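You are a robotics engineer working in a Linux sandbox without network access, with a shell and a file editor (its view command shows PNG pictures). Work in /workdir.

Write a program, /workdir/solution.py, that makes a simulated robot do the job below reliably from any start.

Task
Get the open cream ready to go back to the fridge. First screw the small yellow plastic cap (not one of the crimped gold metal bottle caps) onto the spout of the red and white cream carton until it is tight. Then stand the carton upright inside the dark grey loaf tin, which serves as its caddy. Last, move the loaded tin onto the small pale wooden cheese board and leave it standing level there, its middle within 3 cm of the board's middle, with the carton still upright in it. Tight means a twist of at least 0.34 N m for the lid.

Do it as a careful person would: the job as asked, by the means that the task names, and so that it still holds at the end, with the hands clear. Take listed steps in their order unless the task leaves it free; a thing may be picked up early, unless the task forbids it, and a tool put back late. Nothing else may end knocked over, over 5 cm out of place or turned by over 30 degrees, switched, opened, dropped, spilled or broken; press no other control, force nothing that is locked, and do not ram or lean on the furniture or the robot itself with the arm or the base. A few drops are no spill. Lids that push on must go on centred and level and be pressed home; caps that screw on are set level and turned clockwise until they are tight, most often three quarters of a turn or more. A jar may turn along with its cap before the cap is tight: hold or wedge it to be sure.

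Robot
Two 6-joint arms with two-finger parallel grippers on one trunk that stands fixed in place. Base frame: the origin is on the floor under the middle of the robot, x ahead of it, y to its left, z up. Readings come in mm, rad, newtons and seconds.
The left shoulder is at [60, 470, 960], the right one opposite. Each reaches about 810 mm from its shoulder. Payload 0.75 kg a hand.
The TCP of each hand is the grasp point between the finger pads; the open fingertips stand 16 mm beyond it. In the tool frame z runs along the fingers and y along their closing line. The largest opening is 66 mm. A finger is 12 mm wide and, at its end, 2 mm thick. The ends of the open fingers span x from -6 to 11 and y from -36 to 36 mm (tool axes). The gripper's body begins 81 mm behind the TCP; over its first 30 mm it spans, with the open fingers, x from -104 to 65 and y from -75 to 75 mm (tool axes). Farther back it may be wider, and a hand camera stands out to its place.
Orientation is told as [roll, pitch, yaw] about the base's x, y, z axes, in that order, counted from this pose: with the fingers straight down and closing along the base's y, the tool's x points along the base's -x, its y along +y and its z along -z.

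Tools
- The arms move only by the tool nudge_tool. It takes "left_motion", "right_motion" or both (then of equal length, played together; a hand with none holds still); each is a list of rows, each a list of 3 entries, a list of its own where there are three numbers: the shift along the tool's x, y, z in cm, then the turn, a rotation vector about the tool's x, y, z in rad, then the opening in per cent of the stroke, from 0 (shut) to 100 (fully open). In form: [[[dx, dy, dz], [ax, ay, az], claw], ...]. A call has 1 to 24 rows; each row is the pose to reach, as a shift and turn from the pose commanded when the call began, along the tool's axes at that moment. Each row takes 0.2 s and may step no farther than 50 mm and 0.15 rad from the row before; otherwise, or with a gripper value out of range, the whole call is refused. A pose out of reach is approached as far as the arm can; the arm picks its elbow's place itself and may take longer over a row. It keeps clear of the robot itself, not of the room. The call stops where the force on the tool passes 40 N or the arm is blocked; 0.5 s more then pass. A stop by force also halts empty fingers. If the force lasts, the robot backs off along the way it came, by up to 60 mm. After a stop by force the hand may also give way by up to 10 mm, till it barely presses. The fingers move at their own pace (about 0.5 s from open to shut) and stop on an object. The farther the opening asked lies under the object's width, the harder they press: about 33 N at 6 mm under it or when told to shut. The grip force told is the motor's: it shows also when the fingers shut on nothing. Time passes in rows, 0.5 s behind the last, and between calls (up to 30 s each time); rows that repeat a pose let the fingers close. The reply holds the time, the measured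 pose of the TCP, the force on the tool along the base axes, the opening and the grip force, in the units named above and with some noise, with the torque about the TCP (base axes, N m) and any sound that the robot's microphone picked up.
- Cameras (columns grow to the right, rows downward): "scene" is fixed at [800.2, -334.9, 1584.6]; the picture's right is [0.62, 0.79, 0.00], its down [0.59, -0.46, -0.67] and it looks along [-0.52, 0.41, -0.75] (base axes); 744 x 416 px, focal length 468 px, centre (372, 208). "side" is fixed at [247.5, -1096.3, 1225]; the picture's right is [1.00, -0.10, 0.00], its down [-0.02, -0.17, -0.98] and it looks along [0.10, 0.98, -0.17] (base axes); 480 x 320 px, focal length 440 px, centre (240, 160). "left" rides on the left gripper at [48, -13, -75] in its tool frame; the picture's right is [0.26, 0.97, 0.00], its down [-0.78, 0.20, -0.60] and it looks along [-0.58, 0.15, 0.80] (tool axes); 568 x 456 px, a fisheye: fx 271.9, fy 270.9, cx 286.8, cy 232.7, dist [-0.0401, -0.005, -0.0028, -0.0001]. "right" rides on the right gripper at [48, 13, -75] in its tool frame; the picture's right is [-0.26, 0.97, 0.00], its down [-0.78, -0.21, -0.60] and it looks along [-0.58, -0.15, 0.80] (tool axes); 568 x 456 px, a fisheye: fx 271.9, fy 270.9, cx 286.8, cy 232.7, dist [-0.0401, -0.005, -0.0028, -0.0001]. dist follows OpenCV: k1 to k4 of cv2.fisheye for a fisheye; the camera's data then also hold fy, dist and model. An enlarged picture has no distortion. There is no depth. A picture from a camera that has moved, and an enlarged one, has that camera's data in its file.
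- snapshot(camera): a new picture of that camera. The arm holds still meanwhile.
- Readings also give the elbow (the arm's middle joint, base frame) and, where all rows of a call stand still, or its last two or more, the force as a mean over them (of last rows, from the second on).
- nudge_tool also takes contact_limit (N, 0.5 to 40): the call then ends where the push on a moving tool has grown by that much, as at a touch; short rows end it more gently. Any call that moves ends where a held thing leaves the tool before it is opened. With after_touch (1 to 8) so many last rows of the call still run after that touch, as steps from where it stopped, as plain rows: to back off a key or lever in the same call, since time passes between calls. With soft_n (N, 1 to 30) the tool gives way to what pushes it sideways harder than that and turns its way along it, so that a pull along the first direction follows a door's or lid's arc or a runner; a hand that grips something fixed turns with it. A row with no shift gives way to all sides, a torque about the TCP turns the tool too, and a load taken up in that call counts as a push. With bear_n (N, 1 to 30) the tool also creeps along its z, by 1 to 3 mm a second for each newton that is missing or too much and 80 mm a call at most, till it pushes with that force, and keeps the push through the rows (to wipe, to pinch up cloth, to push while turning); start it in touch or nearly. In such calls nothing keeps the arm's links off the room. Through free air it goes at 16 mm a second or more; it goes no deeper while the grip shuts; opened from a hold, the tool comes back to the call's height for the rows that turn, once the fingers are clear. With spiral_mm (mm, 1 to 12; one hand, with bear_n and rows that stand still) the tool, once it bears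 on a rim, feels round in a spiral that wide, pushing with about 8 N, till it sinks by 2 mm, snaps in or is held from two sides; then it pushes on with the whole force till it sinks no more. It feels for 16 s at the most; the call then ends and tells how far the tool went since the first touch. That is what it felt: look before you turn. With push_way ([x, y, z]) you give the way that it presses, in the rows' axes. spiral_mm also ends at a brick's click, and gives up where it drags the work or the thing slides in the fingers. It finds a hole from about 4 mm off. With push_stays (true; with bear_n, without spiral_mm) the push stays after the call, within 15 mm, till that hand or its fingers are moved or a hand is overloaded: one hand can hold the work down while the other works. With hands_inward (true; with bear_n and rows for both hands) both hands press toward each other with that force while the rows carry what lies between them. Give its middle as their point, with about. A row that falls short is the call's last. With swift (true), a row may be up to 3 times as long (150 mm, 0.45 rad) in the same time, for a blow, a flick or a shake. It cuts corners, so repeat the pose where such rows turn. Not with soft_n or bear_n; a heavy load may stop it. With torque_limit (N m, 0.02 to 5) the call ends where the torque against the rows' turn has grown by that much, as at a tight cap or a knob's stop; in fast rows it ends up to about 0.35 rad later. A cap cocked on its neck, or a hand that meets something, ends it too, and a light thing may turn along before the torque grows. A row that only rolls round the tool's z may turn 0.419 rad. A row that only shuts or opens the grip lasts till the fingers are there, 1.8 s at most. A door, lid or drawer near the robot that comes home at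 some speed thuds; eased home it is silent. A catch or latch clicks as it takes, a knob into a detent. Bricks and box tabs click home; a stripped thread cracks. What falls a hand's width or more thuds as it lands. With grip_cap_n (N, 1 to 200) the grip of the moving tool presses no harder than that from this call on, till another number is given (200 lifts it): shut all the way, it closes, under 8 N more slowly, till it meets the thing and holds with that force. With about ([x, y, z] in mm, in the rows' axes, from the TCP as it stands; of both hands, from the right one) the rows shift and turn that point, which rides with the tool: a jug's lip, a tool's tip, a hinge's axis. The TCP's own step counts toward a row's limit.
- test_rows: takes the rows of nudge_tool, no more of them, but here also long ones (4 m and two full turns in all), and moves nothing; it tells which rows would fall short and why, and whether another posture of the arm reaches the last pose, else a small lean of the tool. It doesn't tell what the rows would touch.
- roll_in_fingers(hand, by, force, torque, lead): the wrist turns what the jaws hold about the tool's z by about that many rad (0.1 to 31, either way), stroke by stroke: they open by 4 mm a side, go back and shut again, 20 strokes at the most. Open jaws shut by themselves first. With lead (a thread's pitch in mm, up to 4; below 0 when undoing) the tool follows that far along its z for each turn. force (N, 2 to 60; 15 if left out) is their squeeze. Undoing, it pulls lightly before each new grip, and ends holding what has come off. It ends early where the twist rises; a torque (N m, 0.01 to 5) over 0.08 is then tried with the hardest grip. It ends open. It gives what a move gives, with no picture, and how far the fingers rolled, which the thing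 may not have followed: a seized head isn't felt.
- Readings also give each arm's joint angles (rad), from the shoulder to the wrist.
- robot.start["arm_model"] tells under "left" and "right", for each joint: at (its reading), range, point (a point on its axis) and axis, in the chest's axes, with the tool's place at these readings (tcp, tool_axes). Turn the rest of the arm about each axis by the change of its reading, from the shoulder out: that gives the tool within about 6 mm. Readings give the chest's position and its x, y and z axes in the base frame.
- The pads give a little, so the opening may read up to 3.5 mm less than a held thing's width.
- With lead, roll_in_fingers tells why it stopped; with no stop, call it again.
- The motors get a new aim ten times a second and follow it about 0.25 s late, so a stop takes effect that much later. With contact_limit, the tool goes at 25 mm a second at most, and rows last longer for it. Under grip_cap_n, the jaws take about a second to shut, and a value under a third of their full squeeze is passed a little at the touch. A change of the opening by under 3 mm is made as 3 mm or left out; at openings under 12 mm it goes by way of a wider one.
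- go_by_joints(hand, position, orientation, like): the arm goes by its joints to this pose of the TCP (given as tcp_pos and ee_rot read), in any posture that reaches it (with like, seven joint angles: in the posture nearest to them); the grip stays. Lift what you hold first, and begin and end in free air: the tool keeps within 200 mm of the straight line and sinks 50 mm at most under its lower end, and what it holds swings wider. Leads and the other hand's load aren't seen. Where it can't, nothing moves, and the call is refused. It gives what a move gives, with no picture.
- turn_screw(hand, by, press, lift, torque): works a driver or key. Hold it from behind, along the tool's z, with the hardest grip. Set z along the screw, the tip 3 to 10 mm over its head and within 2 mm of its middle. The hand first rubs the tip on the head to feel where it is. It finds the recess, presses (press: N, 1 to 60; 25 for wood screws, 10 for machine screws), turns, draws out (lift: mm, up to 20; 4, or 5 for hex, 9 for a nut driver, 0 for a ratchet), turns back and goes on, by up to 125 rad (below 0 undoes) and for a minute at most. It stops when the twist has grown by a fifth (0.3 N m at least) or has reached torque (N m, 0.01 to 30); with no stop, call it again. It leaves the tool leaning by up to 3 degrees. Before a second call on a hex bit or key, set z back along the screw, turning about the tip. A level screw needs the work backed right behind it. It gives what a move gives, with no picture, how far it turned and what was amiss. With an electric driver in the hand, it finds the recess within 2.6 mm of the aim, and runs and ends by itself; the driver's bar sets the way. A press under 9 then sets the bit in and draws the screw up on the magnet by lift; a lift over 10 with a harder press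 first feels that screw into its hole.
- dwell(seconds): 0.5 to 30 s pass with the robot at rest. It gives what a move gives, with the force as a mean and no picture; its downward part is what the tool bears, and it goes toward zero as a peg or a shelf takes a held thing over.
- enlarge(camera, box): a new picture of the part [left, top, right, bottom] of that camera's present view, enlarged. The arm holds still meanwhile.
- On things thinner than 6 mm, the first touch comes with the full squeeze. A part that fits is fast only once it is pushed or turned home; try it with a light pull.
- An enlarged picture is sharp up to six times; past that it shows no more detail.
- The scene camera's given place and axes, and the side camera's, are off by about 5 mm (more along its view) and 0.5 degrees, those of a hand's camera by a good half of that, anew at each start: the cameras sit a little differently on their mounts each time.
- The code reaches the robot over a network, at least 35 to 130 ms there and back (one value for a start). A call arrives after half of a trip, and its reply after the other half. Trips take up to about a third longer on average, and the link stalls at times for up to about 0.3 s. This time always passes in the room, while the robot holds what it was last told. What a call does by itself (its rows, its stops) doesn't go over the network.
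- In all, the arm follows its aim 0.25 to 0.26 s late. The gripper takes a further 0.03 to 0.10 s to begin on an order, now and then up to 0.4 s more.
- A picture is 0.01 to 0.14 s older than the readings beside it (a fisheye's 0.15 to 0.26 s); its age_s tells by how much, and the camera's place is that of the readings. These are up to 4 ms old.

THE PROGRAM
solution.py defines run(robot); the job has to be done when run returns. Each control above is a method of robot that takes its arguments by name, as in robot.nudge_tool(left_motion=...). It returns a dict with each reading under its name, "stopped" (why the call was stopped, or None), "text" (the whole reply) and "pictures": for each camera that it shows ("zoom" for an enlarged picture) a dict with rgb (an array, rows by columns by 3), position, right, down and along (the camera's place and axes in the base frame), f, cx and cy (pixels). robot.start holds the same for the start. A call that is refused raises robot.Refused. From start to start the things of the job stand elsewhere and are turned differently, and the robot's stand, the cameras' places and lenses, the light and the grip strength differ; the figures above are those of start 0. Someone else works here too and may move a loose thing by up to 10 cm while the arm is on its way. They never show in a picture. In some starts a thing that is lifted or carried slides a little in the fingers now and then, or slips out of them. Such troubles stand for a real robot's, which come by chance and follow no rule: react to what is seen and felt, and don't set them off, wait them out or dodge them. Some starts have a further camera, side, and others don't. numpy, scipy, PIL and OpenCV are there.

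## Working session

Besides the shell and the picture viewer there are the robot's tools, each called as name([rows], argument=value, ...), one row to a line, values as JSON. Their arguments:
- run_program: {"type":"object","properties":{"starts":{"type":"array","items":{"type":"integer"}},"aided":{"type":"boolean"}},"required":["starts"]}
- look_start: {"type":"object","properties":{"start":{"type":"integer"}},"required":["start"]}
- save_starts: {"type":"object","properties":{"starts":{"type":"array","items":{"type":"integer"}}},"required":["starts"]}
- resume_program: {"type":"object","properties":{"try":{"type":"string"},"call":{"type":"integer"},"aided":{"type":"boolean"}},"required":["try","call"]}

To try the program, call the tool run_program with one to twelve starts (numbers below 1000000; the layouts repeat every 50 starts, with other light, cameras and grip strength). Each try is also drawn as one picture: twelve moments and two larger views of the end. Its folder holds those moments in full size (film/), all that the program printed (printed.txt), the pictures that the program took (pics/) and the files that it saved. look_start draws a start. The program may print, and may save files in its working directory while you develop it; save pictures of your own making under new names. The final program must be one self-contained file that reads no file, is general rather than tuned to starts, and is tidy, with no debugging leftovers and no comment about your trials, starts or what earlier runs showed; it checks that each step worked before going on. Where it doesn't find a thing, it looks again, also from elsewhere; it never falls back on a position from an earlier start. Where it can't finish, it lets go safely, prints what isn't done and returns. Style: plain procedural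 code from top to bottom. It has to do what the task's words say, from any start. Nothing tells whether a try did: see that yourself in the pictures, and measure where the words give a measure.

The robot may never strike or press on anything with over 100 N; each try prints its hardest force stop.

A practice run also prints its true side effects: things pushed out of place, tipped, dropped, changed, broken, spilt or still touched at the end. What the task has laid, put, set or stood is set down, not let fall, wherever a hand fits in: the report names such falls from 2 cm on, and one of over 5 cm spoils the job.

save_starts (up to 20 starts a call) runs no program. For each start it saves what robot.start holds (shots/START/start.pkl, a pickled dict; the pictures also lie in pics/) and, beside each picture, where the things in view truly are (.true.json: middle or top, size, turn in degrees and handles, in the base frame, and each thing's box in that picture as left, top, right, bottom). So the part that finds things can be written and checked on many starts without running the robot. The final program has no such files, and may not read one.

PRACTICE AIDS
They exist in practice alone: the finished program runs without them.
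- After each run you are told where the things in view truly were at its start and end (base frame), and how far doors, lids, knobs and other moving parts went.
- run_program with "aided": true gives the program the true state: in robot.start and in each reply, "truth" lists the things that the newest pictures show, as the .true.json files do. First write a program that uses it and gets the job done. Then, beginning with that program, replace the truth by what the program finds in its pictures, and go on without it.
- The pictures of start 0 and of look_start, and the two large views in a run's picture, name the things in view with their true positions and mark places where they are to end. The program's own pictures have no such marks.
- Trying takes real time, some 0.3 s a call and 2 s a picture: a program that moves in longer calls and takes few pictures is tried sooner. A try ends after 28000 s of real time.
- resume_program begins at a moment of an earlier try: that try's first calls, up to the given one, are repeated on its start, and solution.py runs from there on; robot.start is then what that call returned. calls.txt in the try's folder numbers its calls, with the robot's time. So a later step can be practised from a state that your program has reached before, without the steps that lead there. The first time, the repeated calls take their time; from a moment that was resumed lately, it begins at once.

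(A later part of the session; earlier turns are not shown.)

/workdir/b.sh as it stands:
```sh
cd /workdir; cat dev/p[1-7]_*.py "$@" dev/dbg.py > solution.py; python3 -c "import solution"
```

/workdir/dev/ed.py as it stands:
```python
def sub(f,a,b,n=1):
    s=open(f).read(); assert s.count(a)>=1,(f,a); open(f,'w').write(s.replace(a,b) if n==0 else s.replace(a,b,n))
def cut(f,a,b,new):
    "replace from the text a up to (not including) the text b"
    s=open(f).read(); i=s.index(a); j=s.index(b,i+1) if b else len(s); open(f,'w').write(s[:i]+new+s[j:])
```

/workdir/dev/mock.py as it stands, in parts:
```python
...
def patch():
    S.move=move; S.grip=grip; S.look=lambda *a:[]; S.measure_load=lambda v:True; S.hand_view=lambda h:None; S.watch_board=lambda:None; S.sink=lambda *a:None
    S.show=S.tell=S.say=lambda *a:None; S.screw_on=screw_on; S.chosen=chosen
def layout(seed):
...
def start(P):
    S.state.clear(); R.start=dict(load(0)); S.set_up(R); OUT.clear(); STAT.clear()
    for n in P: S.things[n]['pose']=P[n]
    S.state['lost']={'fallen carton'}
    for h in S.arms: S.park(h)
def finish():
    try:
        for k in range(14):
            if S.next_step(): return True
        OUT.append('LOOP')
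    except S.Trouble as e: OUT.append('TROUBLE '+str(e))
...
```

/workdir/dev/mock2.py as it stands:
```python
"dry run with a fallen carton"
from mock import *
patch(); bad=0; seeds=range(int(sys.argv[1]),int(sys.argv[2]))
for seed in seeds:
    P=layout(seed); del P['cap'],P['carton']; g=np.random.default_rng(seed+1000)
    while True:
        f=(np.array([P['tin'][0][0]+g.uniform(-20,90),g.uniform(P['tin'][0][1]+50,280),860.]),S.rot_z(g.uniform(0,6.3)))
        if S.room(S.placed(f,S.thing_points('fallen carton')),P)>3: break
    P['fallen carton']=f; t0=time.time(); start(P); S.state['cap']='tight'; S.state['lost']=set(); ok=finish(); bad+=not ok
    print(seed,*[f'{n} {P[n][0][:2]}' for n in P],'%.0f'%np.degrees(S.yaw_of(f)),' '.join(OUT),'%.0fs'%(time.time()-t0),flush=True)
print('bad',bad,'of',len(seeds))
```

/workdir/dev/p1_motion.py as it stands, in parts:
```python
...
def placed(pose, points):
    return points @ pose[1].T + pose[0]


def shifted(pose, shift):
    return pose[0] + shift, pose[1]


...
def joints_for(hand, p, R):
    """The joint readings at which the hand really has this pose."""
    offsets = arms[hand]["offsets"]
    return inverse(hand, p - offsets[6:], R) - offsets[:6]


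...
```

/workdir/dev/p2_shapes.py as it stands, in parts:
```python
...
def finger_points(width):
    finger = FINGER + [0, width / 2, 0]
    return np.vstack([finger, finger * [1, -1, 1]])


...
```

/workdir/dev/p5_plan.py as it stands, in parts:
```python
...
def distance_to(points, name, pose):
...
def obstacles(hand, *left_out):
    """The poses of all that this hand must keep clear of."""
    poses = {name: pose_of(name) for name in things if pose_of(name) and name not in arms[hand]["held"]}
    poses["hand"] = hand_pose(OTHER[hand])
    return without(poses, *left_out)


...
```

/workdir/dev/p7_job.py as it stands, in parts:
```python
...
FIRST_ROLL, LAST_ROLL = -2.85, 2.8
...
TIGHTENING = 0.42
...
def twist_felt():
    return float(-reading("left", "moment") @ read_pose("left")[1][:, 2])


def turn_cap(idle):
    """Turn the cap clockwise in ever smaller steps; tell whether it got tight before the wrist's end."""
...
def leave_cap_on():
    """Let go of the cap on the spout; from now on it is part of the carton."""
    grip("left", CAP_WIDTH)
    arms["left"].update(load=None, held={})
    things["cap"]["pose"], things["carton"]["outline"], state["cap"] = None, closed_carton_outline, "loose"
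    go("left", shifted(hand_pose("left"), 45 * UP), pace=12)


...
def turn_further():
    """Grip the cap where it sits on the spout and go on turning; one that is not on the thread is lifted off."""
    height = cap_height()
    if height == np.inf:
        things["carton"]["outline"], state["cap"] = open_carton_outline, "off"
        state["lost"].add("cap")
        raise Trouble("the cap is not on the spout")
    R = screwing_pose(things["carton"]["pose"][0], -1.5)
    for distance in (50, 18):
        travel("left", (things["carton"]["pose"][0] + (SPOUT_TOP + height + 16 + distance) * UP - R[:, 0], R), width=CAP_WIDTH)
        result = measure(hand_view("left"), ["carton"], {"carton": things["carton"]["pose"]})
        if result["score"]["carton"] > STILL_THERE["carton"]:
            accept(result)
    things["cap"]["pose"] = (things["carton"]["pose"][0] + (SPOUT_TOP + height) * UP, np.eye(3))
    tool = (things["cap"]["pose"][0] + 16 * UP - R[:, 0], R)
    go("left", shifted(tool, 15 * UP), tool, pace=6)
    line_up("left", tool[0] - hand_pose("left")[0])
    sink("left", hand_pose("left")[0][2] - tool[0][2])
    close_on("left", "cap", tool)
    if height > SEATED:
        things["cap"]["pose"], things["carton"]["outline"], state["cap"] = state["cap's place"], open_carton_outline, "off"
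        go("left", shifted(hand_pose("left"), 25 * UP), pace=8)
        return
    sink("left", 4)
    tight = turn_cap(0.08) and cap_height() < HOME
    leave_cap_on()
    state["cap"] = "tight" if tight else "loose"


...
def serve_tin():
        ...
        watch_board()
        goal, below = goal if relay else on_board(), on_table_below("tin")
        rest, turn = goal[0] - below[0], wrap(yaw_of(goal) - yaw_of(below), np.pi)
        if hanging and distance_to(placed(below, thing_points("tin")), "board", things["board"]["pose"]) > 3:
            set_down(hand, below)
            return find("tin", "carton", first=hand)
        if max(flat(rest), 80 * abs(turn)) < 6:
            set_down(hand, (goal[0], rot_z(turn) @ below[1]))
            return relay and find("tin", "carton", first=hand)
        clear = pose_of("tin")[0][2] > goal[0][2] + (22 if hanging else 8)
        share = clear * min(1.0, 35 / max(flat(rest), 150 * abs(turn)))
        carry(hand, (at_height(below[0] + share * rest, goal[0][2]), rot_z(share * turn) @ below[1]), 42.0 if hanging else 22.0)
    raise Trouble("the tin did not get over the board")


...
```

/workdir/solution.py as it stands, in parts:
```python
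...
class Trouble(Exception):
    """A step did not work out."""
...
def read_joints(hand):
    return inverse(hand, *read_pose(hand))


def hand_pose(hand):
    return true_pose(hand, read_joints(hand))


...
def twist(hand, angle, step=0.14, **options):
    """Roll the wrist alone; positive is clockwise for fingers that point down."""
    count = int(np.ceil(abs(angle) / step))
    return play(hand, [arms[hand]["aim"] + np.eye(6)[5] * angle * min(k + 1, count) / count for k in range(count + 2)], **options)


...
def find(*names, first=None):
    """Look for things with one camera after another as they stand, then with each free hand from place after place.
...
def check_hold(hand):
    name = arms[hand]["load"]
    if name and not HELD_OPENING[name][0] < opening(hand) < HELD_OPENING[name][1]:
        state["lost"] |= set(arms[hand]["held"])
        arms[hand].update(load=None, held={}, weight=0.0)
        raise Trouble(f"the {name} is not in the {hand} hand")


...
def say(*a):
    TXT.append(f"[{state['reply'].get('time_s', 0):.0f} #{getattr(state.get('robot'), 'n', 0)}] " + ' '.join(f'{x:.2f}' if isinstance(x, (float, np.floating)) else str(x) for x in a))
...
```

run_program(starts=[182,191,192,193,241,242,243,134,135,136,138,140])

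```text
start 182: the program ran to its end; ended at 273 s after 160 calls; force stops 0; side effects: none; picture: runs/054_start182/film.png
truly, at the start (base frame, mm): light cream carton middle [446.0, 242.0, 926.0], turned 68.0 degrees; loaf tin top [407.0, 56.0, 864.0], turned 90.0 degrees; loaf tin middle [407.0, 56.0, 895.0], turned 90.0 degrees; cheese board middle [575.0, 46.0, 872.0], turned 90.0 degrees; lid middle [470.0, 306.0, 865.0], turned 90.0 degrees
truly, at the end (base frame, mm): light cream carton middle [568.0, -7.0, 955.0], turned 5.0 degrees; loaf tin top [576.0, 46.0, 889.0], turned 87.0 degrees; loaf tin middle [576.0, 46.0, 920.0], turned 87.0 degrees; cheese board middle [575.0, 46.0, 872.0], turned 90.0 degrees
done

start 191: the program ran to its end; ended at 239 s after 146 calls; force stops 0; side effects: none; picture: runs/054_start191/film.png
truly, at the start (base frame, mm): light cream carton middle [516.0, 219.0, 926.0], turned -87.0 degrees; loaf tin top [411.0, -34.0, 864.0], turned 90.0 degrees; loaf tin middle [411.0, -34.0, 895.0], turned 90.0 degrees; cheese board middle [575.0, 31.0, 872.0], turned 90.0 degrees; lid middle [470.0, 291.0, 865.0], turned 90.0 degrees
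truly, at the end (base frame, mm): light cream carton middle [568.0, -23.0, 955.0], turned -124.0 degrees; loaf tin top [576.0, 29.0, 889.0], turned 87.0 degrees; loaf tin middle [576.0, 29.0, 920.0], turned 87.0 degrees; cheese board middle [575.0, 31.0, 872.0], turned 90.0 degrees
done

start 192: the program ran to its end; ended at 232 s after 143 calls; force stops 0; side effects: none; picture: runs/054_start192/film.png
truly, at the start (base frame, mm): light cream carton middle [406.0, 44.0, 926.0], turned -57.0 degrees; loaf tin top [415.0, -179.0, 864.0], turned 90.0 degrees; loaf tin middle [415.0, -179.0, 895.0], turned 90.0 degrees; cheese board middle [575.0, -55.0, 872.0], turned 90.0 degrees; lid middle [470.0, 205.0, 865.0], turned 90.0 degrees
truly, at the end (base frame, mm): light cream carton middle [598.0, 8.0, 955.0], turned -87.0 degrees; loaf tin top [583.0, -65.0, 889.0], turned 92.0 degrees; loaf tin middle [583.0, -65.0, 920.0], turned 92.0 degrees; cheese board middle [581.0, -53.0, 872.0], turned 90.0 degrees
done

start 193: the program ran to its end; ended at 217 s after 136 calls; force stops 0; side effects: none; picture: runs/054_start193/film.png
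truly, at the start (base frame, mm): light cream carton middle [406.0, 192.0, 926.0], turned -5.0 degrees; loaf tin top [397.0, -156.0, 864.0], turned 90.0 degrees; loaf tin middle [397.0, -156.0, 895.0], turned 90.0 degrees; cheese board middle [559.0, 29.0, 872.0], turned 90.0 degrees; lid middle [470.0, 251.0, 865.0], turned 90.0 degrees
truly, at the end (base frame, mm): light cream carton middle [551.0, 90.0, 955.0], turned -122.0 degrees; loaf tin top [561.0, 33.0, 889.0], turned 94.0 degrees; loaf tin middle [561.0, 33.0, 920.0], turned 94.0 degrees; cheese board middle [559.0, 29.0, 872.0], turned 90.0 degrees; lid middle [551.0, 90.0, 1020.0], turned -90.0 degrees
done

start 241: the program ran to its end; ended at 205 s after 121 calls; force stops 0; side effects: none; picture: runs/054_start241/film.png
truly, at the start (base frame, mm): light cream carton middle [516.0, 219.0, 926.0], turned -87.0 degrees; loaf tin top [411.0, -34.0, 864.0], turned 90.0 degrees; loaf tin middle [411.0, -34.0, 895.0], turned 90.0 degrees; cheese board middle [575.0, 31.0, 872.0], turned 90.0 degrees; lid middle [470.0, 291.0, 865.0], turned 90.0 degrees; butter dish middle [700.0, 151.0, 872.0], turned 90.0 degrees
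truly, at the end (base frame, mm): light cream carton middle [560.0, -28.0, 955.0], turned -93.0 degrees; loaf tin top [571.0, 26.0, 889.0], turned 87.0 degrees; loaf tin middle [571.0, 26.0, 920.0], turned 87.0 degrees; cheese board middle [575.0, 31.0, 872.0], turned 90.0 degrees
done

start 242: the program ran to its end; ended at 199 s after 126 calls; force stops 0; side effects: none; picture: runs/054_start242/film.png
truly, at the start (base frame, mm): light cream carton middle [406.0, 44.0, 926.0], turned -57.0 degrees; loaf tin top [415.0, -179.0, 864.0], turned 90.0 degrees; loaf tin middle [415.0, -179.0, 895.0], turned 90.0 degrees; cheese board middle [575.0, -55.0, 872.0], turned 90.0 degrees; lid middle [470.0, 205.0, 865.0], turned 90.0 degrees
truly, at the end (base frame, mm): light cream carton middle [560.0, 4.0, 955.0], turned -87.0 degrees; loaf tin top [575.0, -54.0, 889.0], turned 92.0 degrees; loaf tin middle [575.0, -54.0, 920.0], turned 92.0 degrees; cheese board middle [575.0, -55.0, 872.0], turned 90.0 degrees
done

start 243: the program ran to its end; ended at 202 s after 125 calls; force stops 0; side effects: none; picture: runs/054_start243/film.png
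truly, at the start (base frame, mm): light cream carton middle [406.0, 192.0, 926.0], turned -5.0 degrees; loaf tin top [397.0, -156.0, 864.0], turned 90.0 degrees; loaf tin middle [397.0, -156.0, 895.0], turned 90.0 degrees; cheese board middle [559.0, 29.0, 872.0], turned 90.0 degrees; lid middle [470.0, 251.0, 865.0], turned 90.0 degrees
truly, at the end (base frame, mm): light cream carton middle [551.0, 86.0, 955.0], turned -117.0 degrees; loaf tin top [562.0, 28.0, 889.0], turned 92.0 degrees; loaf tin middle [562.0, 28.0, 920.0], turned 92.0 degrees; cheese board middle [559.0, 29.0, 872.0], turned 90.0 degrees; lid middle [551.0, 86.0, 1020.0], turned -89.0 degrees
done

start 134: the program ran to its end; ended at 217 s after 128 calls; force stops 0; side effects: none; picture: runs/054_start134/film.png
truly, at the start (base frame, mm): light cream carton middle [490.0, 140.0, 926.0], turned 108.0 degrees; loaf tin top [376.0, -127.0, 864.0], turned 90.0 degrees; loaf tin middle [376.0, -127.0, 895.0], turned 90.0 degrees; cheese board middle [525.0, -60.0, 872.0], turned 90.0 degrees; kitchen scale tare button middle [615.0, 706.0, 879.0], slid to -0.0 (shut 0.0, open 2.0); lid middle [420.0, 200.0, 865.0], turned 90.0 degrees; kitchen scale middle [670.0, 620.0, 869.0], turned 180.0 degrees
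truly, at the end (base frame, mm): light cream carton middle [518.0, -7.0, 955.0], turned 90.0 degrees; loaf tin top [529.0, -62.0, 889.0], turned 90.0 degrees; loaf tin middle [529.0, -62.0, 920.0], turned 90.0 degrees; cheese board middle [525.0, -60.0, 872.0], turned 90.0 degrees
truly, parts that move: kitchen scale tare button slides from 0 (shut) to 2 (open) mm: -0 at the start, -0 to -0 on the way, -0 at the end
done

start 135: the program ran to its end; ended at 246 s after 142 calls; force stops 0; side effects: none; picture: runs/054_start135/film.png
truly, at the start (base frame, mm): light cream carton middle [519.0, 288.0, 926.0], turned -77.0 degrees; loaf tin top [362.0, 34.0, 864.0], turned 90.0 degrees; loaf tin middle [362.0, 34.0, 895.0], turned 90.0 degrees; cheese board middle [525.0, 11.0, 872.0], turned 90.0 degrees; lid middle [420.0, 271.0, 865.0], turned 90.0 degrees; butter dish middle [650.0, 131.0, 872.0], turned 90.0 degrees; crown cap middle [615.0, -564.0, 863.0], turned 90.0 degrees; walnut middle [635.0, -395.0, 875.0], turned 90.0 degrees
truly, at the end (base frame, mm): light cream carton middle [517.0, 64.0, 955.0], turned 164.0 degrees; loaf tin top [527.0, 10.0, 889.0], turned 91.0 degrees; loaf tin middle [527.0, 10.0, 920.0], turned 91.0 degrees; cheese board middle [525.0, 11.0, 872.0], turned 90.0 degrees; lid middle [517.0, 64.0, 1020.0], turned -83.0 degrees
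done

start 136: the program ran to its end; ended at 274 s after 157 calls; force stops 0; side effects: none; picture: runs/054_start136/film.png
truly, at the start (base frame, mm): light cream carton middle [529.0, 84.0, 926.0], turned 102.0 degrees; loaf tin top [366.0, -106.0, 864.0], turned 90.0 degrees; loaf tin middle [366.0, -106.0, 895.0], turned 90.0 degrees; cheese board middle [525.0, -137.0, 872.0], turned 90.0 degrees; lid middle [420.0, 123.0, 865.0], turned 90.0 degrees; butter dish middle [650.0, -17.0, 872.0], turned 90.0 degrees
truly, at the end (base frame, mm): light cream carton middle [518.0, -82.0, 955.0], turned 1.0 degrees; loaf tin top [525.0, -136.0, 889.0], turned 91.0 degrees; loaf tin middle [525.0, -136.0, 920.0], turned 91.0 degrees; cheese board middle [525.0, -137.0, 872.0], turned 90.0 degrees; lid middle [518.0, -82.0, 1020.0], turned -19.0 degrees
truly, parts that move: kitchen scale tare button slides from 0 (shut) to 2 (open) mm: -0 at the start, -0 to -0 on the way, -0 at the end
done

start 138: the program ran to its end; ended at 202 s after 127 calls; force stops 0; side effects: none; picture: runs/054_start138/film.png
truly, at the start (base frame, mm): light cream carton middle [392.0, 143.0, 926.0], turned 110.0 degrees; loaf tin top [352.0, -223.0, 864.0], turned 90.0 degrees; loaf tin middle [352.0, -223.0, 895.0], turned 90.0 degrees; cheese board middle [525.0, -39.0, 872.0], turned 90.0 degrees; lid middle [420.0, 221.0, 865.0], turned 90.0 degrees; butter dish middle [650.0, 81.0, 872.0], turned 90.0 degrees
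truly, at the end (base frame, mm): light cream carton middle [513.0, 17.0, 955.0], turned 93.0 degrees; loaf tin top [526.0, -39.0, 889.0], turned 91.0 degrees; loaf tin middle [526.0, -39.0, 920.0], turned 91.0 degrees; cheese board middle [525.0, -39.0, 872.0], turned 90.0 degrees; lid middle [513.0, 17.0, 1020.0], turned -85.0 degrees
done

start 140: the program ran to its end; ended at 234 s after 141 calls; force stops 0; side effects: none; picture: runs/054_start140/film.png
truly, at the start (base frame, mm): light cream carton middle [547.0, 202.0, 926.0], turned 103.0 degrees; loaf tin top [375.0, -34.0, 864.0], turned 90.0 degrees; loaf tin middle [375.0, -34.0, 895.0], turned 90.0 degrees; cheese board middle [525.0, -75.0, 872.0], turned 90.0 degrees; lid middle [420.0, 185.0, 865.0], turned 90.0 degrees; butter dish middle [650.0, 45.0, 872.0], turned 90.0 degrees; endive leaf middle [670.0, -93.0, 865.0], turned 148.0 degrees
truly, at the end (base frame, mm): light cream carton middle [518.0, -19.0, 955.0], turned 0.0 degrees; loaf tin top [527.0, -75.0, 889.0], turned 91.0 degrees; loaf tin middle [527.0, -75.0, 920.0], turned 91.0 degrees; cheese board middle [525.0, -75.0, 872.0], turned 90.0 degrees; lid middle [518.0, -19.0, 1020.0], turned -27.0 degrees
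truly, parts that move: wind-up lantern switch turns from -25 (shut) to 25 (open) degrees: -25 at the start, -25 to -25 on the way, -25 at the end
done
```

```bash
cd /workdir && grep -n "def turn_cap" -A14 dev/p7_job.py | cut -c1-170; ls runs/054_start192/film | tr '\n' ' '; echo; grep -v "candidate\|seen\|load " runs/054_start192/trace.txt | awk -F'#' '{split($2,a,"]"); if (a[1]>=58 && a[1]<=76) print}' | cut -c1-160 | tail -12
```

```text
87:def turn_cap(idle):
88-    """Turn the cap clockwise in ever smaller steps; tell whether it got tight before the wrist's end."""
89-    while twist_felt() < idle + TIGHTENING:
90-        if read_joints("left")[5] > LAST_ROLL:
91-            return False
92-        if twist("left", float(np.clip((idle + TIGHTENING + 0.05 - twist_felt()) / 1.5, 0.05, 0.28))):
93-            raise Trouble("the left hand was stopped while turning the cap")
94-        check_hold("left")
95-        say('   turn', np.degrees(read_joints('left')[5]), twist_felt(), hand_pose('left')[0], hand_pose('right')[0])
96-    return True
97-
98-
99-def leave_cap_on():
100-    """Let go of the cap on the spout; from now on it is part of the carton."""
101-    grip("left", CAP_WIDTH)
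00_0s.png 01_13s.png 02_32s.png 03_61s.png 04_82s.png 05_99s.png 06_118s.png 07_140s.png 08_159s.png 09_184s.png 10_217s.png 11_232s.png 
[99 #61]    turn -37.05 0.07 [ 401.9  124.2 1006.6] [386.7 112.5 945.4]
[100 #62]    turn -21.09 0.06 [ 401.6  124.3 1006.6] [386.5 112.6 945.4]
[101 #63]    turn -5.25 0.06 [ 401.5  124.2 1006.5] [386.5 112.5 945.3]
[103 #64]    turn 10.91 0.06 [ 401.4  124.3 1006.2] [386.4 112.6 945.3]
[104 #65]    turn 26.89 0.08 [ 401.4  124.2 1005.8] [386.4 112.6 945.3]
[106 #66]    turn 42.95 0.06 [ 401.3  124.3 1005.6] [386.4 112.6 945.3]
[107 #67]    turn 59.13 0.07 [ 401.5  124.3 1005.4] [386.4 112.6 945.3]
[108 #68]    turn 75.00 0.05 [ 401.7  124.2 1005.3] [386.6 112.6 945.4]
[110 #69]    turn 89.70 0.35 [ 401.8  124.2 1005.3] [386.7 112.6 945.5]
[111 #70]    turn 97.09 0.55 [ 401.9  124.2 1005.1] [386.7 112.5 945.5]
[111 #71] cap from spout 0.38 -7.27 along -0.09 tilt -0.33 q 0.64 axis [-0.6  0.8]
[120 #75] lifted r p [388.3 113.9 953.8] F [ 3.8 13.7 -6. ] M [-0.09, -0.03, -0.27] o 53.80 g 15.20 q5 -79.75 
```

```bash
cd /workdir && cat > dev/t64.py <<'E'
"cap twist and depth of each logged try, and the last enlarged picture of each"
import sys,glob,re,os,cv2,numpy as np
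tiles=[]
for d in sorted(sum((glob.glob(f'/workdir/runs/{p}*') for p in sys.argv[1:]),[])):
    if os.path.exists(d+'/trace.txt'):
        t=open(d+'/trace.txt').read()
        tw=[float(m[1]) for m in re.findall(r'   turn (\S+) (\S+)',t)]; h=re.findall(r'cap from spout \S+ (\S+)',t)
        print(os.path.basename(d),'idle %.2f peak %.2f'%(np.median(tw),max(tw)),'depth',h[-1],'hung' if 'hangs' in t else '', 'TROUBLE' if 'TROUBLE' in t else '')
    im=cv2.imread(sorted(glob.glob(d+'/film/*'))[-1]); hsv=cv2.cvtColor(im,cv2.COLOR_BGR2HSV)
    z=sorted(f for f in glob.glob(d+'/pics/*zoom*.png')); im=cv2.imread(z[-1]) if z else im
    im=cv2.resize(im,(320,int(320*im.shape[0]/im.shape[1]))); tile=np.zeros((240,320,3),np.uint8); k=max(0,(im.shape[0]-240)//2); im=im[k:k+240]; tile[:im.shape[0]]=im
    cv2.putText(tile,os.path.basename(d)[9:],(4,18),0,0.6,(255,255,255),2); tiles.append(tile)
tiles+=[0*tiles[0]]*(-len(tiles)%4)
cv2.imwrite('/workdir/v/ends.jpg',np.vstack([np.hstack(tiles[i:i+4]) for i in range(0,len(tiles),4)]))
E
ls runs/054_start192/pics | tail -4; python3 dev/t64.py 053 054
```

```text
169_zoom.json
169_zoom.png
170_scene.json
170_scene.png
053_start103 idle 0.08 peak 0.52 depth -6.62  
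053_start116 idle 0.08 peak 0.60 depth -7.54  
053_start132 idle 0.08 peak 0.50 depth -6.50  
053_start141 idle 0.08 peak 0.59 depth -6.67 hung 
053_start143 idle 0.07 peak 0.52 depth -7.22 hung 
053_start232 idle 0.07 peak 0.58 depth -6.67  
053_start32 idle 0.07 peak 0.50 depth -6.60  
053_start33 idle 0.07 peak 0.53 depth -7.08  
054_start134 idle 0.06 peak 0.53 depth -7.13  
054_start135 idle 0.08 peak 0.56 depth -6.72  
054_start136 idle 0.10 peak 0.47 depth -6.68  
054_start138 idle 0.07 peak 0.54 depth -7.29  
054_start140 idle 0.05 peak 0.56 depth -6.66  
054_start182 idle 0.06 peak 0.51 depth -6.66  
054_start191 idle 0.07 peak 0.56 depth -7.49  
054_start192 idle 0.06 peak 0.55 depth -7.27 hung 
054_start193 idle 0.08 peak 0.58 depth -7.15  
054_start241 idle 0.08 peak 0.51 depth -7.15  
054_start242 idle 0.06 peak 0.53 depth -7.32  
054_start243 idle 0.05 peak 0.51 depth -6.87  
```

View /workdir/v/ends.jpg

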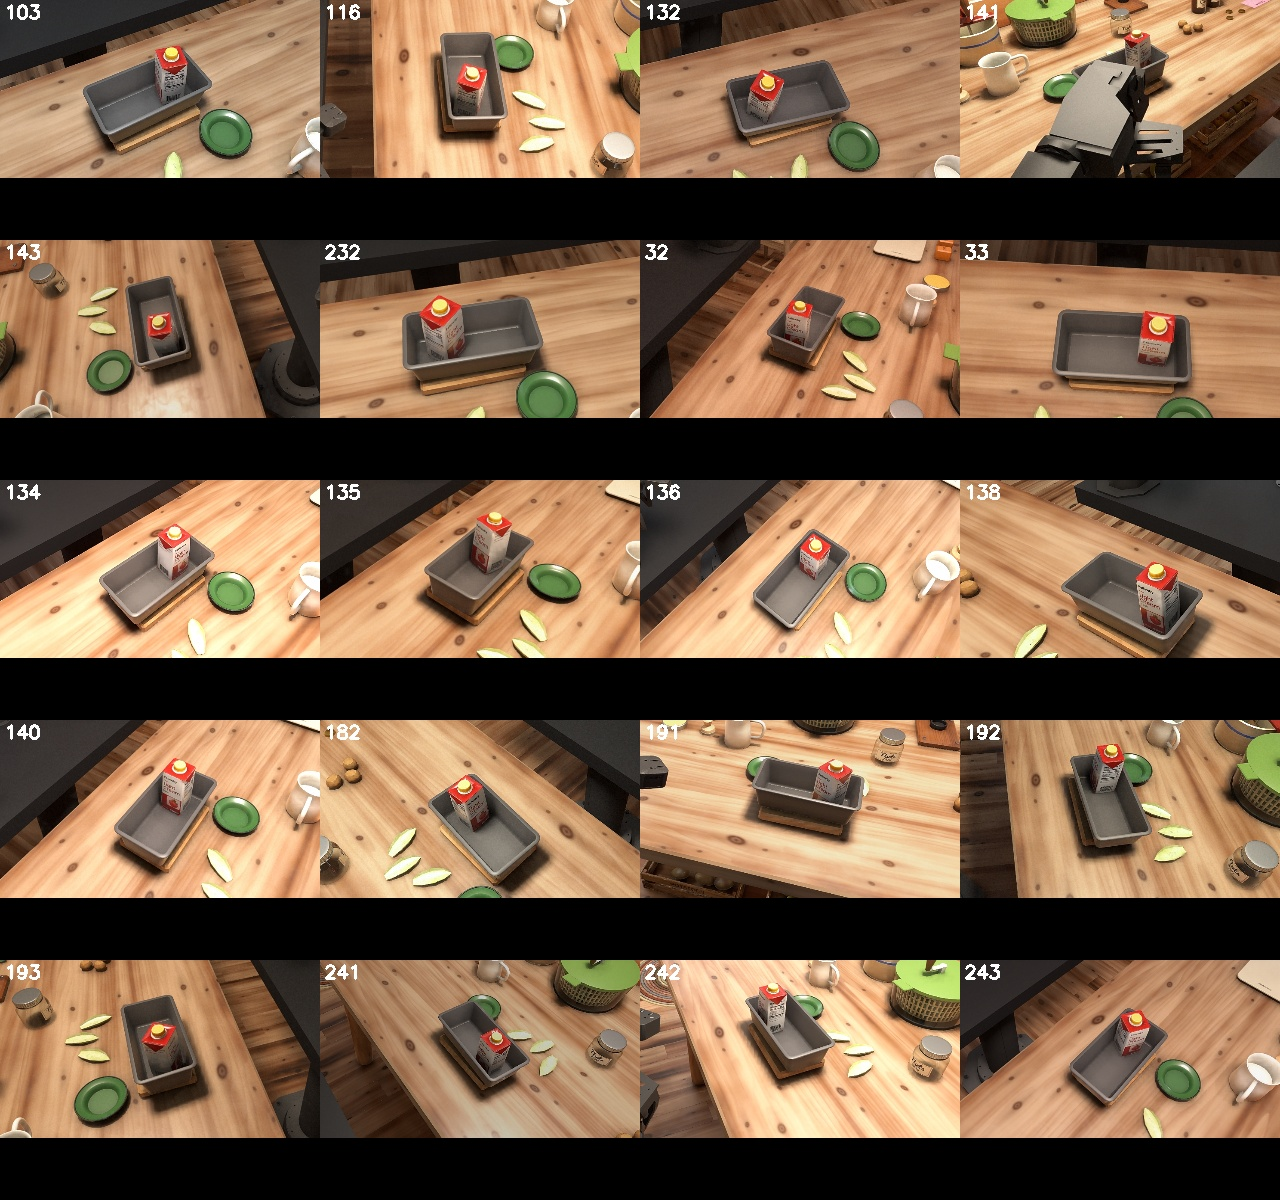

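```bash
cd /workdir && grep "   turn \|cap from spout\|idle" runs/054_start136/trace.txt | cut -c1-60 | tail -18 | tr '\n' ';'; echo; grep -n "def screw_on" -A20 dev/p7_job.py | cut -c1-150
```

```text
[160 #86] cap from spout 1.22 1.29 along -0.00 tilt -0.23 q ;[165 #89] cap from spout -0.61 -3.82 along 0.01 tilt 1.23 q ;[169 #92] cap from spout -1.03 -3.98 along -0.12 tilt -1.23 ;[171 #93]    turn -101.81 0.03 [ 360.   151.8 1004.1] [346.5;[172 #94]    turn -85.78 0.10 [ 360.5  151.5 1004. ] [346.5 ;[174 #95]    turn -69.91 0.05 [ 360.5  151.2 1003.7] [346.3 ;[175 #96]    turn -53.89 0.07 [ 360.5  150.5 1003.3] [346.1 ;[176 #97]    turn -37.99 0.08 [ 360.1  150.1 1003.1] [346.3 ;[178 #98]    turn -21.76 0.14 [ 359.8  149.7 1003.2] [346.2 ;[179 #99]    turn -7.45 0.09 [ 359.5  149.4 1003. ] [346.1 1;[181 #100]    turn 8.98 0.12 [ 359.3  149.3 1002.7] [346.1 1;[182 #101]    turn 23.81 0.10 [ 359.1  149.1 1002.6] [346.3 ;[183 #102]    turn 39.75 0.11 [ 358.9  148.9 1002.5] [346.4 ;[185 #103]    turn 55.55 0.02 [ 358.7  148.8 1002.6] [346.7 ;[186 #104]    turn 70.93 0.08 [ 358.6  148.8 1002.5] [346.9 ;[188 #105]    turn 86.59 0.36 [ 358.7  148.8 1002.5] [347.2 ;[189 #106]    turn 91.71 0.47 [ 358.8  148.8 1002.5] [347.3 ;[189 #107] cap from spout 0.48 -6.68 along -0.25 tilt 2.05 q;
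107:def screw_on():
108-    """Seat the held cap and turn it; where it rides on the rim or jams high up, turn it back and aim anew."""
109-    for _ in range(4):
110-        set_cap_on()
111-        twist("left", 0.8)
112-        if cap_height() < SEATED:
113-            tight = turn_cap(min(twist_felt(), 0.12))
114-            if not tight or cap_height() < HOME:
115-                leave_cap_on()
116-                state["cap"] = "tight" if tight else "loose"
117-                return
118-        twist("left", FIRST_ROLL - 0.1 - read_joints("left")[5])
119-        go("left", shifted(hand_pose("left"), 25 * UP), pace=8)
120-    raise Trouble("the cap does not take the thread")
121-
122-
123-def turn_further():
124-    """Grip the cap where it sits on the spout and go on turning; one that is not on the thread is lifted off."""
125-    height = cap_height()
126-    if height == np.inf:
127-        things["carton"]["outline"], state["cap"] = open_carton_outline, "off"
```

```bash
cd /workdir/dev && python3 - <<'E'
from ed import *
cut('p7_job.py','def turn_cap(idle):','def leave_cap_on():','''def turn_cap():
    """Turn the cap clockwise in ever smaller steps; tell whether it got tight before the wrist's end.

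    What is felt while the cap still runs freely is mostly the wrist's own friction, and does not count."""
    idle = [0.08]
    while (felt := twist_felt() - np.median(idle)) < TIGHTENING:
        if read_joints("left")[5] > LAST_ROLL:
            return False
        if twist("left", float(np.clip((TIGHTENING + 0.05 - felt) / 1.5, 0.05, 0.28))):
            raise Trouble("the left hand was stopped while turning the cap")
        check_hold("left")
        idle.append(min(twist_felt(), 0.12))
        say('   turn', np.degrees(read_joints('left')[5]), twist_felt(), hand_pose('left')[0], hand_pose('right')[0])
    print(f"the cap bears a twist of {felt:.2f} N m")
    return True


''')
sub('p7_job.py','turn_cap(min(twist_felt(), 0.12))','turn_cap()')
sub('p7_job.py','turn_cap(0.08)','turn_cap()')
sub('p7_job.py','''            return relay and find("tin", "carton", first=hand)
''','''            return find("tin", "carton", first=hand) if relay else None
''')
E
cd .. && sh b.sh && grep -n "turn_cap" solution.py && (timeout 500 python3 dev/mock2.py 0 24 > /tmp/m1.txt 2>&1 & timeout 500 python3 dev/mock.py 100 170 > /tmp/m2.txt 2>&1; wait; tail -12 /tmp/m1.txt | cut -c1-220; tail -8 /tmp/m2.txt | cut -c1-220)
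```

```text
1735:def turn_cap():
1766:            tight = turn_cap()
1800:    tight = turn_cap() and cap_height() < HOME
13 board [564.  18.] tin [ 411. -228.] fallen carton [441. 148.] 86 l:fallen carton l:carton r:carton r:tin 2s
14 board [559. 122.] tin [369.  24.] fallen carton [412. 230.] 168 l:fallen carton r:tin l:carton r:carton r:tin l:tin 8s
15 board [550. -73.] tin [405. -44.] fallen carton [425. 172.] -129 l:fallen carton l:carton r:carton r:tin 2s
16 board [ 540. -122.] tin [384. -25.] fallen carton [445. 171.] -42 l:fallen carton l:fallen carton l:carton r:carton r:tin 2s
17 board [525. -31.] tin [ 368. -177.] fallen carton [449. 207.] -9 l:fallen carton l:carton r:carton r:tin 2s
18 board [575.  -4.] tin [412.  24.] fallen carton [424. 197.] 175 [stand the carton up again -1.00] TROUBLE there is no room to stand the carton up again 0s
19 board [670. -74.] tin [ 430. -141.] fallen carton [434.  56.] 169 l:fallen carton l:carton r:carton [stand the carton in the tin 0.13] [take the tin -0.19] TROUBLE there is no room to take the tin 6s
20 board [575. -15.] tin [ 422. -144.] fallen carton [456. 109.] -106 l:fallen carton l:fallen carton l:carton r:carton r:tin 2s
21 board [556. -98.] tin [ 411. -107.] fallen carton [468. 137.] 157 l:fallen carton l:carton r:carton r:tin 2s
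22 board [533. -98.] tin [371. -57.] fallen carton [352. 257.] -147 l:fallen carton l:carton r:carton r:tin 2s
23 board [ 575. -115.] tin [428. -13.] fallen carton [445. 257.] -32 l:fallen carton l:carton r:carton r:tin 1s
bad 4 of 24
111 board [ 575. -124.] cap [470. 136.] tin [ 425. -213.] carton [383. 206.] 1 l:carton r:carton TROUBLE the left hand has no free way to [470. 136. 927.] {} 3s
136 board [ 575. -117.] cap [470. 143.] tin [405. -35.] carton [432. 241.] 13 r:tin TROUBLE the left hand has no free way to [470. 142. 927.] {} 4s
139 board [ 575. -124.] cap [470. 136.] tin [ 427. -207.] carton [598.  70.] 10 l:cap [move the carton 0.26] l:carton r:carton l:cap r:tin r lift 1 q1 28 q2 81 3s
151 board [575.  54.] cap [470. 314.] tin [ 411. -223.] carton [379.  75.] 15 r:carton l:cap [take the tin 0.45] r:tin l:tin l lift 23 q1 33 q2 72 6s
bad 2 of 70
```

```bash
cd /workdir && grep -h TROUBLE /tmp/m1.txt | cut -c1-200; cat dev/mock2.py; cat > dev/t65.py <<'E'
import sys; sys.path.insert(0,'/workdir'); sys.path.insert(0,'/workdir/dev')
import numpy as np, solution as S, mock
np.set_printoptions(precision=2,suppress=True,linewidth=200)
mock.patch(); _r=S.route
def route(hand,goal,width=0.,margin=12.):
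    w=_r(hand,goal,width,margin)
    if w is None:
        print('FROM',S.hand_pose(hand)[0],S.read_joints(hand),'TO',goal[0],S.joints_for(hand,*goal),{n:p[0] for n,p in S.obstacles(hand).items()})
        pts=np.vstack([S.HAND_BODY,S.finger_points(42)])
        print(' room at goal',{n:round(S.distance_to(S.placed(goal,pts),n,p)) for n,p in S.obstacles(hand).items()})
        for z in (0,20,40,70,100,130,160): print('  up',z,S.joints_for(hand,*S.shifted(goal,z*S.UP)),{n:round(S.distance_to(S.placed(S.shifted(goal,z*S.UP),pts),n,p)) for n,p in S.obstacles(hand).items() if n in('carton','hand')})
    return w
S.route=route
for seed in (111,136):
    mock.start(mock.layout(seed)); mock.finish(); print(mock.OUT)
E
python3 dev/t65.py
```

```text
2 board [520. -48.] tin [ 351. -217.] fallen carton [373.  -7.] -90 r:fallen carton TROUBLE the right hand has no free way to [367.  -6. 952.] 0s
3 board [525.  16.] tin [ 360. -222.] fallen carton [361. -56.] 179 [stand the carton up again -1.00] TROUBLE there is no room to stand the carton up again 0s
18 board [575.  -4.] tin [412.  24.] fallen carton [424. 197.] 175 [stand the carton up again -1.00] TROUBLE there is no room to stand the carton up again 0s
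19 board [670. -74.] tin [ 430. -141.] fallen carton [434.  56.] 169 l:fallen carton l:carton r:carton [stand the carton in the tin 0.13] [take the tin -0.19] TROUBLE there is no room to take the tin 
"dry run with a fallen carton"
from mock import *
patch(); bad=0; seeds=range(int(sys.argv[1]),int(sys.argv[2]))
for seed in seeds:
    P=layout(seed); del P['cap'],P['carton']; g=np.random.default_rng(seed+1000)
    while True:
        f=(np.array([P['tin'][0][0]+g.uniform(-20,90),g.uniform(P['tin'][0][1]+50,280),860.]),S.rot_z(g.uniform(0,6.3)))
        if S.room(S.placed(f,S.thing_points('fallen carton')),P)>3: break
    P['fallen carton']=f; t0=time.time(); start(P); S.state['cap']='tight'; S.state['lost']=set(); ok=finish(); bad+=not ok
    print(seed,*[f'{n} {P[n][0][:2]}' for n in P],'%.0f'%np.degrees(S.yaw_of(f)),' '.join(OUT),'%.0fs'%(time.time()-t0),flush=True)
print('bad',bad,'of',len(seeds))
FROM [ 175.  290. 1070.] [-1.03 -0.55  2.05  0.03  1.55 -0.28] TO [470.49 136.02 927.  ] [-0.68  0.66  1.02  0.    1.46 -0.52] {'cap': array([470. , 136.1, 860. ]), 'carton': array([382.67,  90.  , 860.  ]), 'tin': array([ 425.46, -213.12,  860.  ]), 'board': array([ 575. , -123.9,  860. ]), 'hand': array([370.63,  76.62, 950.  ])}
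 room at goal {'cap': 41, 'carton': 13, 'tin': 161, 'board': 138, 'hand': 37}
  up 0 [-0.68  0.66  1.02  0.    1.46 -0.52] {'carton': 13, 'hand': 37}
  up 20 [-0.68  0.65  0.97  0.    1.52 -0.52] {'carton': 15, 'hand': 46}
  up 40 [-0.68  0.65  0.91  0.    1.59 -0.52] {'carton': 26, 'hand': 56}
  up 70 [-0.68  0.66  0.79  0.    1.69 -0.52] {'carton': 38, 'hand': 69}
  up 100 [-0.68  0.7   0.62  0.    1.83 -0.52] {'carton': 51, 'hand': 83}
  up 130 [-0.68  0.86  0.2   0.    2.08 -0.52] {'carton': 72, 'hand': 105}
  up 160 [-0.68  0.82  0.2   0.    2.12 -0.52] {'carton': 97, 'hand': 129}
['l:carton', 'r:carton', 'TROUBLE the left hand has no free way to [470. 136. 927.]']
FROM [ 175.  290. 1070.] [-1.03 -0.55  2.05  0.03  1.55 -0.28] TO [470.46 142.37 927.  ] [-0.67  0.64  1.05  0.    1.45 -0.26] {'cap': array([470.  , 142.57, 860.  ]), 'carton': array([431.58, 240.72, 860.  ]), 'tin': array([ 404.68, -130.  ,  860.  ]), 'board': array([ 575.  , -117.43,  860.  ]), 'hand': array([ 175., -290., 1070.])}
 room at goal {'cap': 41, 'carton': 21, 'tin': 97, 'board': 140, 'hand': 372}
  up 0 [-0.67  0.64  1.05  0.    1.45 -0.26] {'carton': 21, 'hand': 372}
  up 20 [-0.67  0.63  1.    0.    1.51 -0.26] {'carton': 23, 'hand': 364}
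  up 40 [-0.67  0.63  0.94  0.    1.57 -0.26] {'carton': 33, 'hand': 357}
  up 70 [-0.67  0.64  0.83  0.    1.68 -0.26] {'carton': 47, 'hand': 349}
  up 100 [-0.67  0.67  0.67  0.    1.8  -0.26] {'carton': 60, 'hand': 343}
  up 130 [-0.67  0.77  0.38  0.    1.99 -0.26] {'carton': 79, 'hand': 340}
  up 160 [-0.67  0.82  0.2   0.    2.13 -0.26] {'carton': 101, 'hand': 339}
['r:tin', 'TROUBLE the left hand has no free way to [470. 142. 927.]']
```

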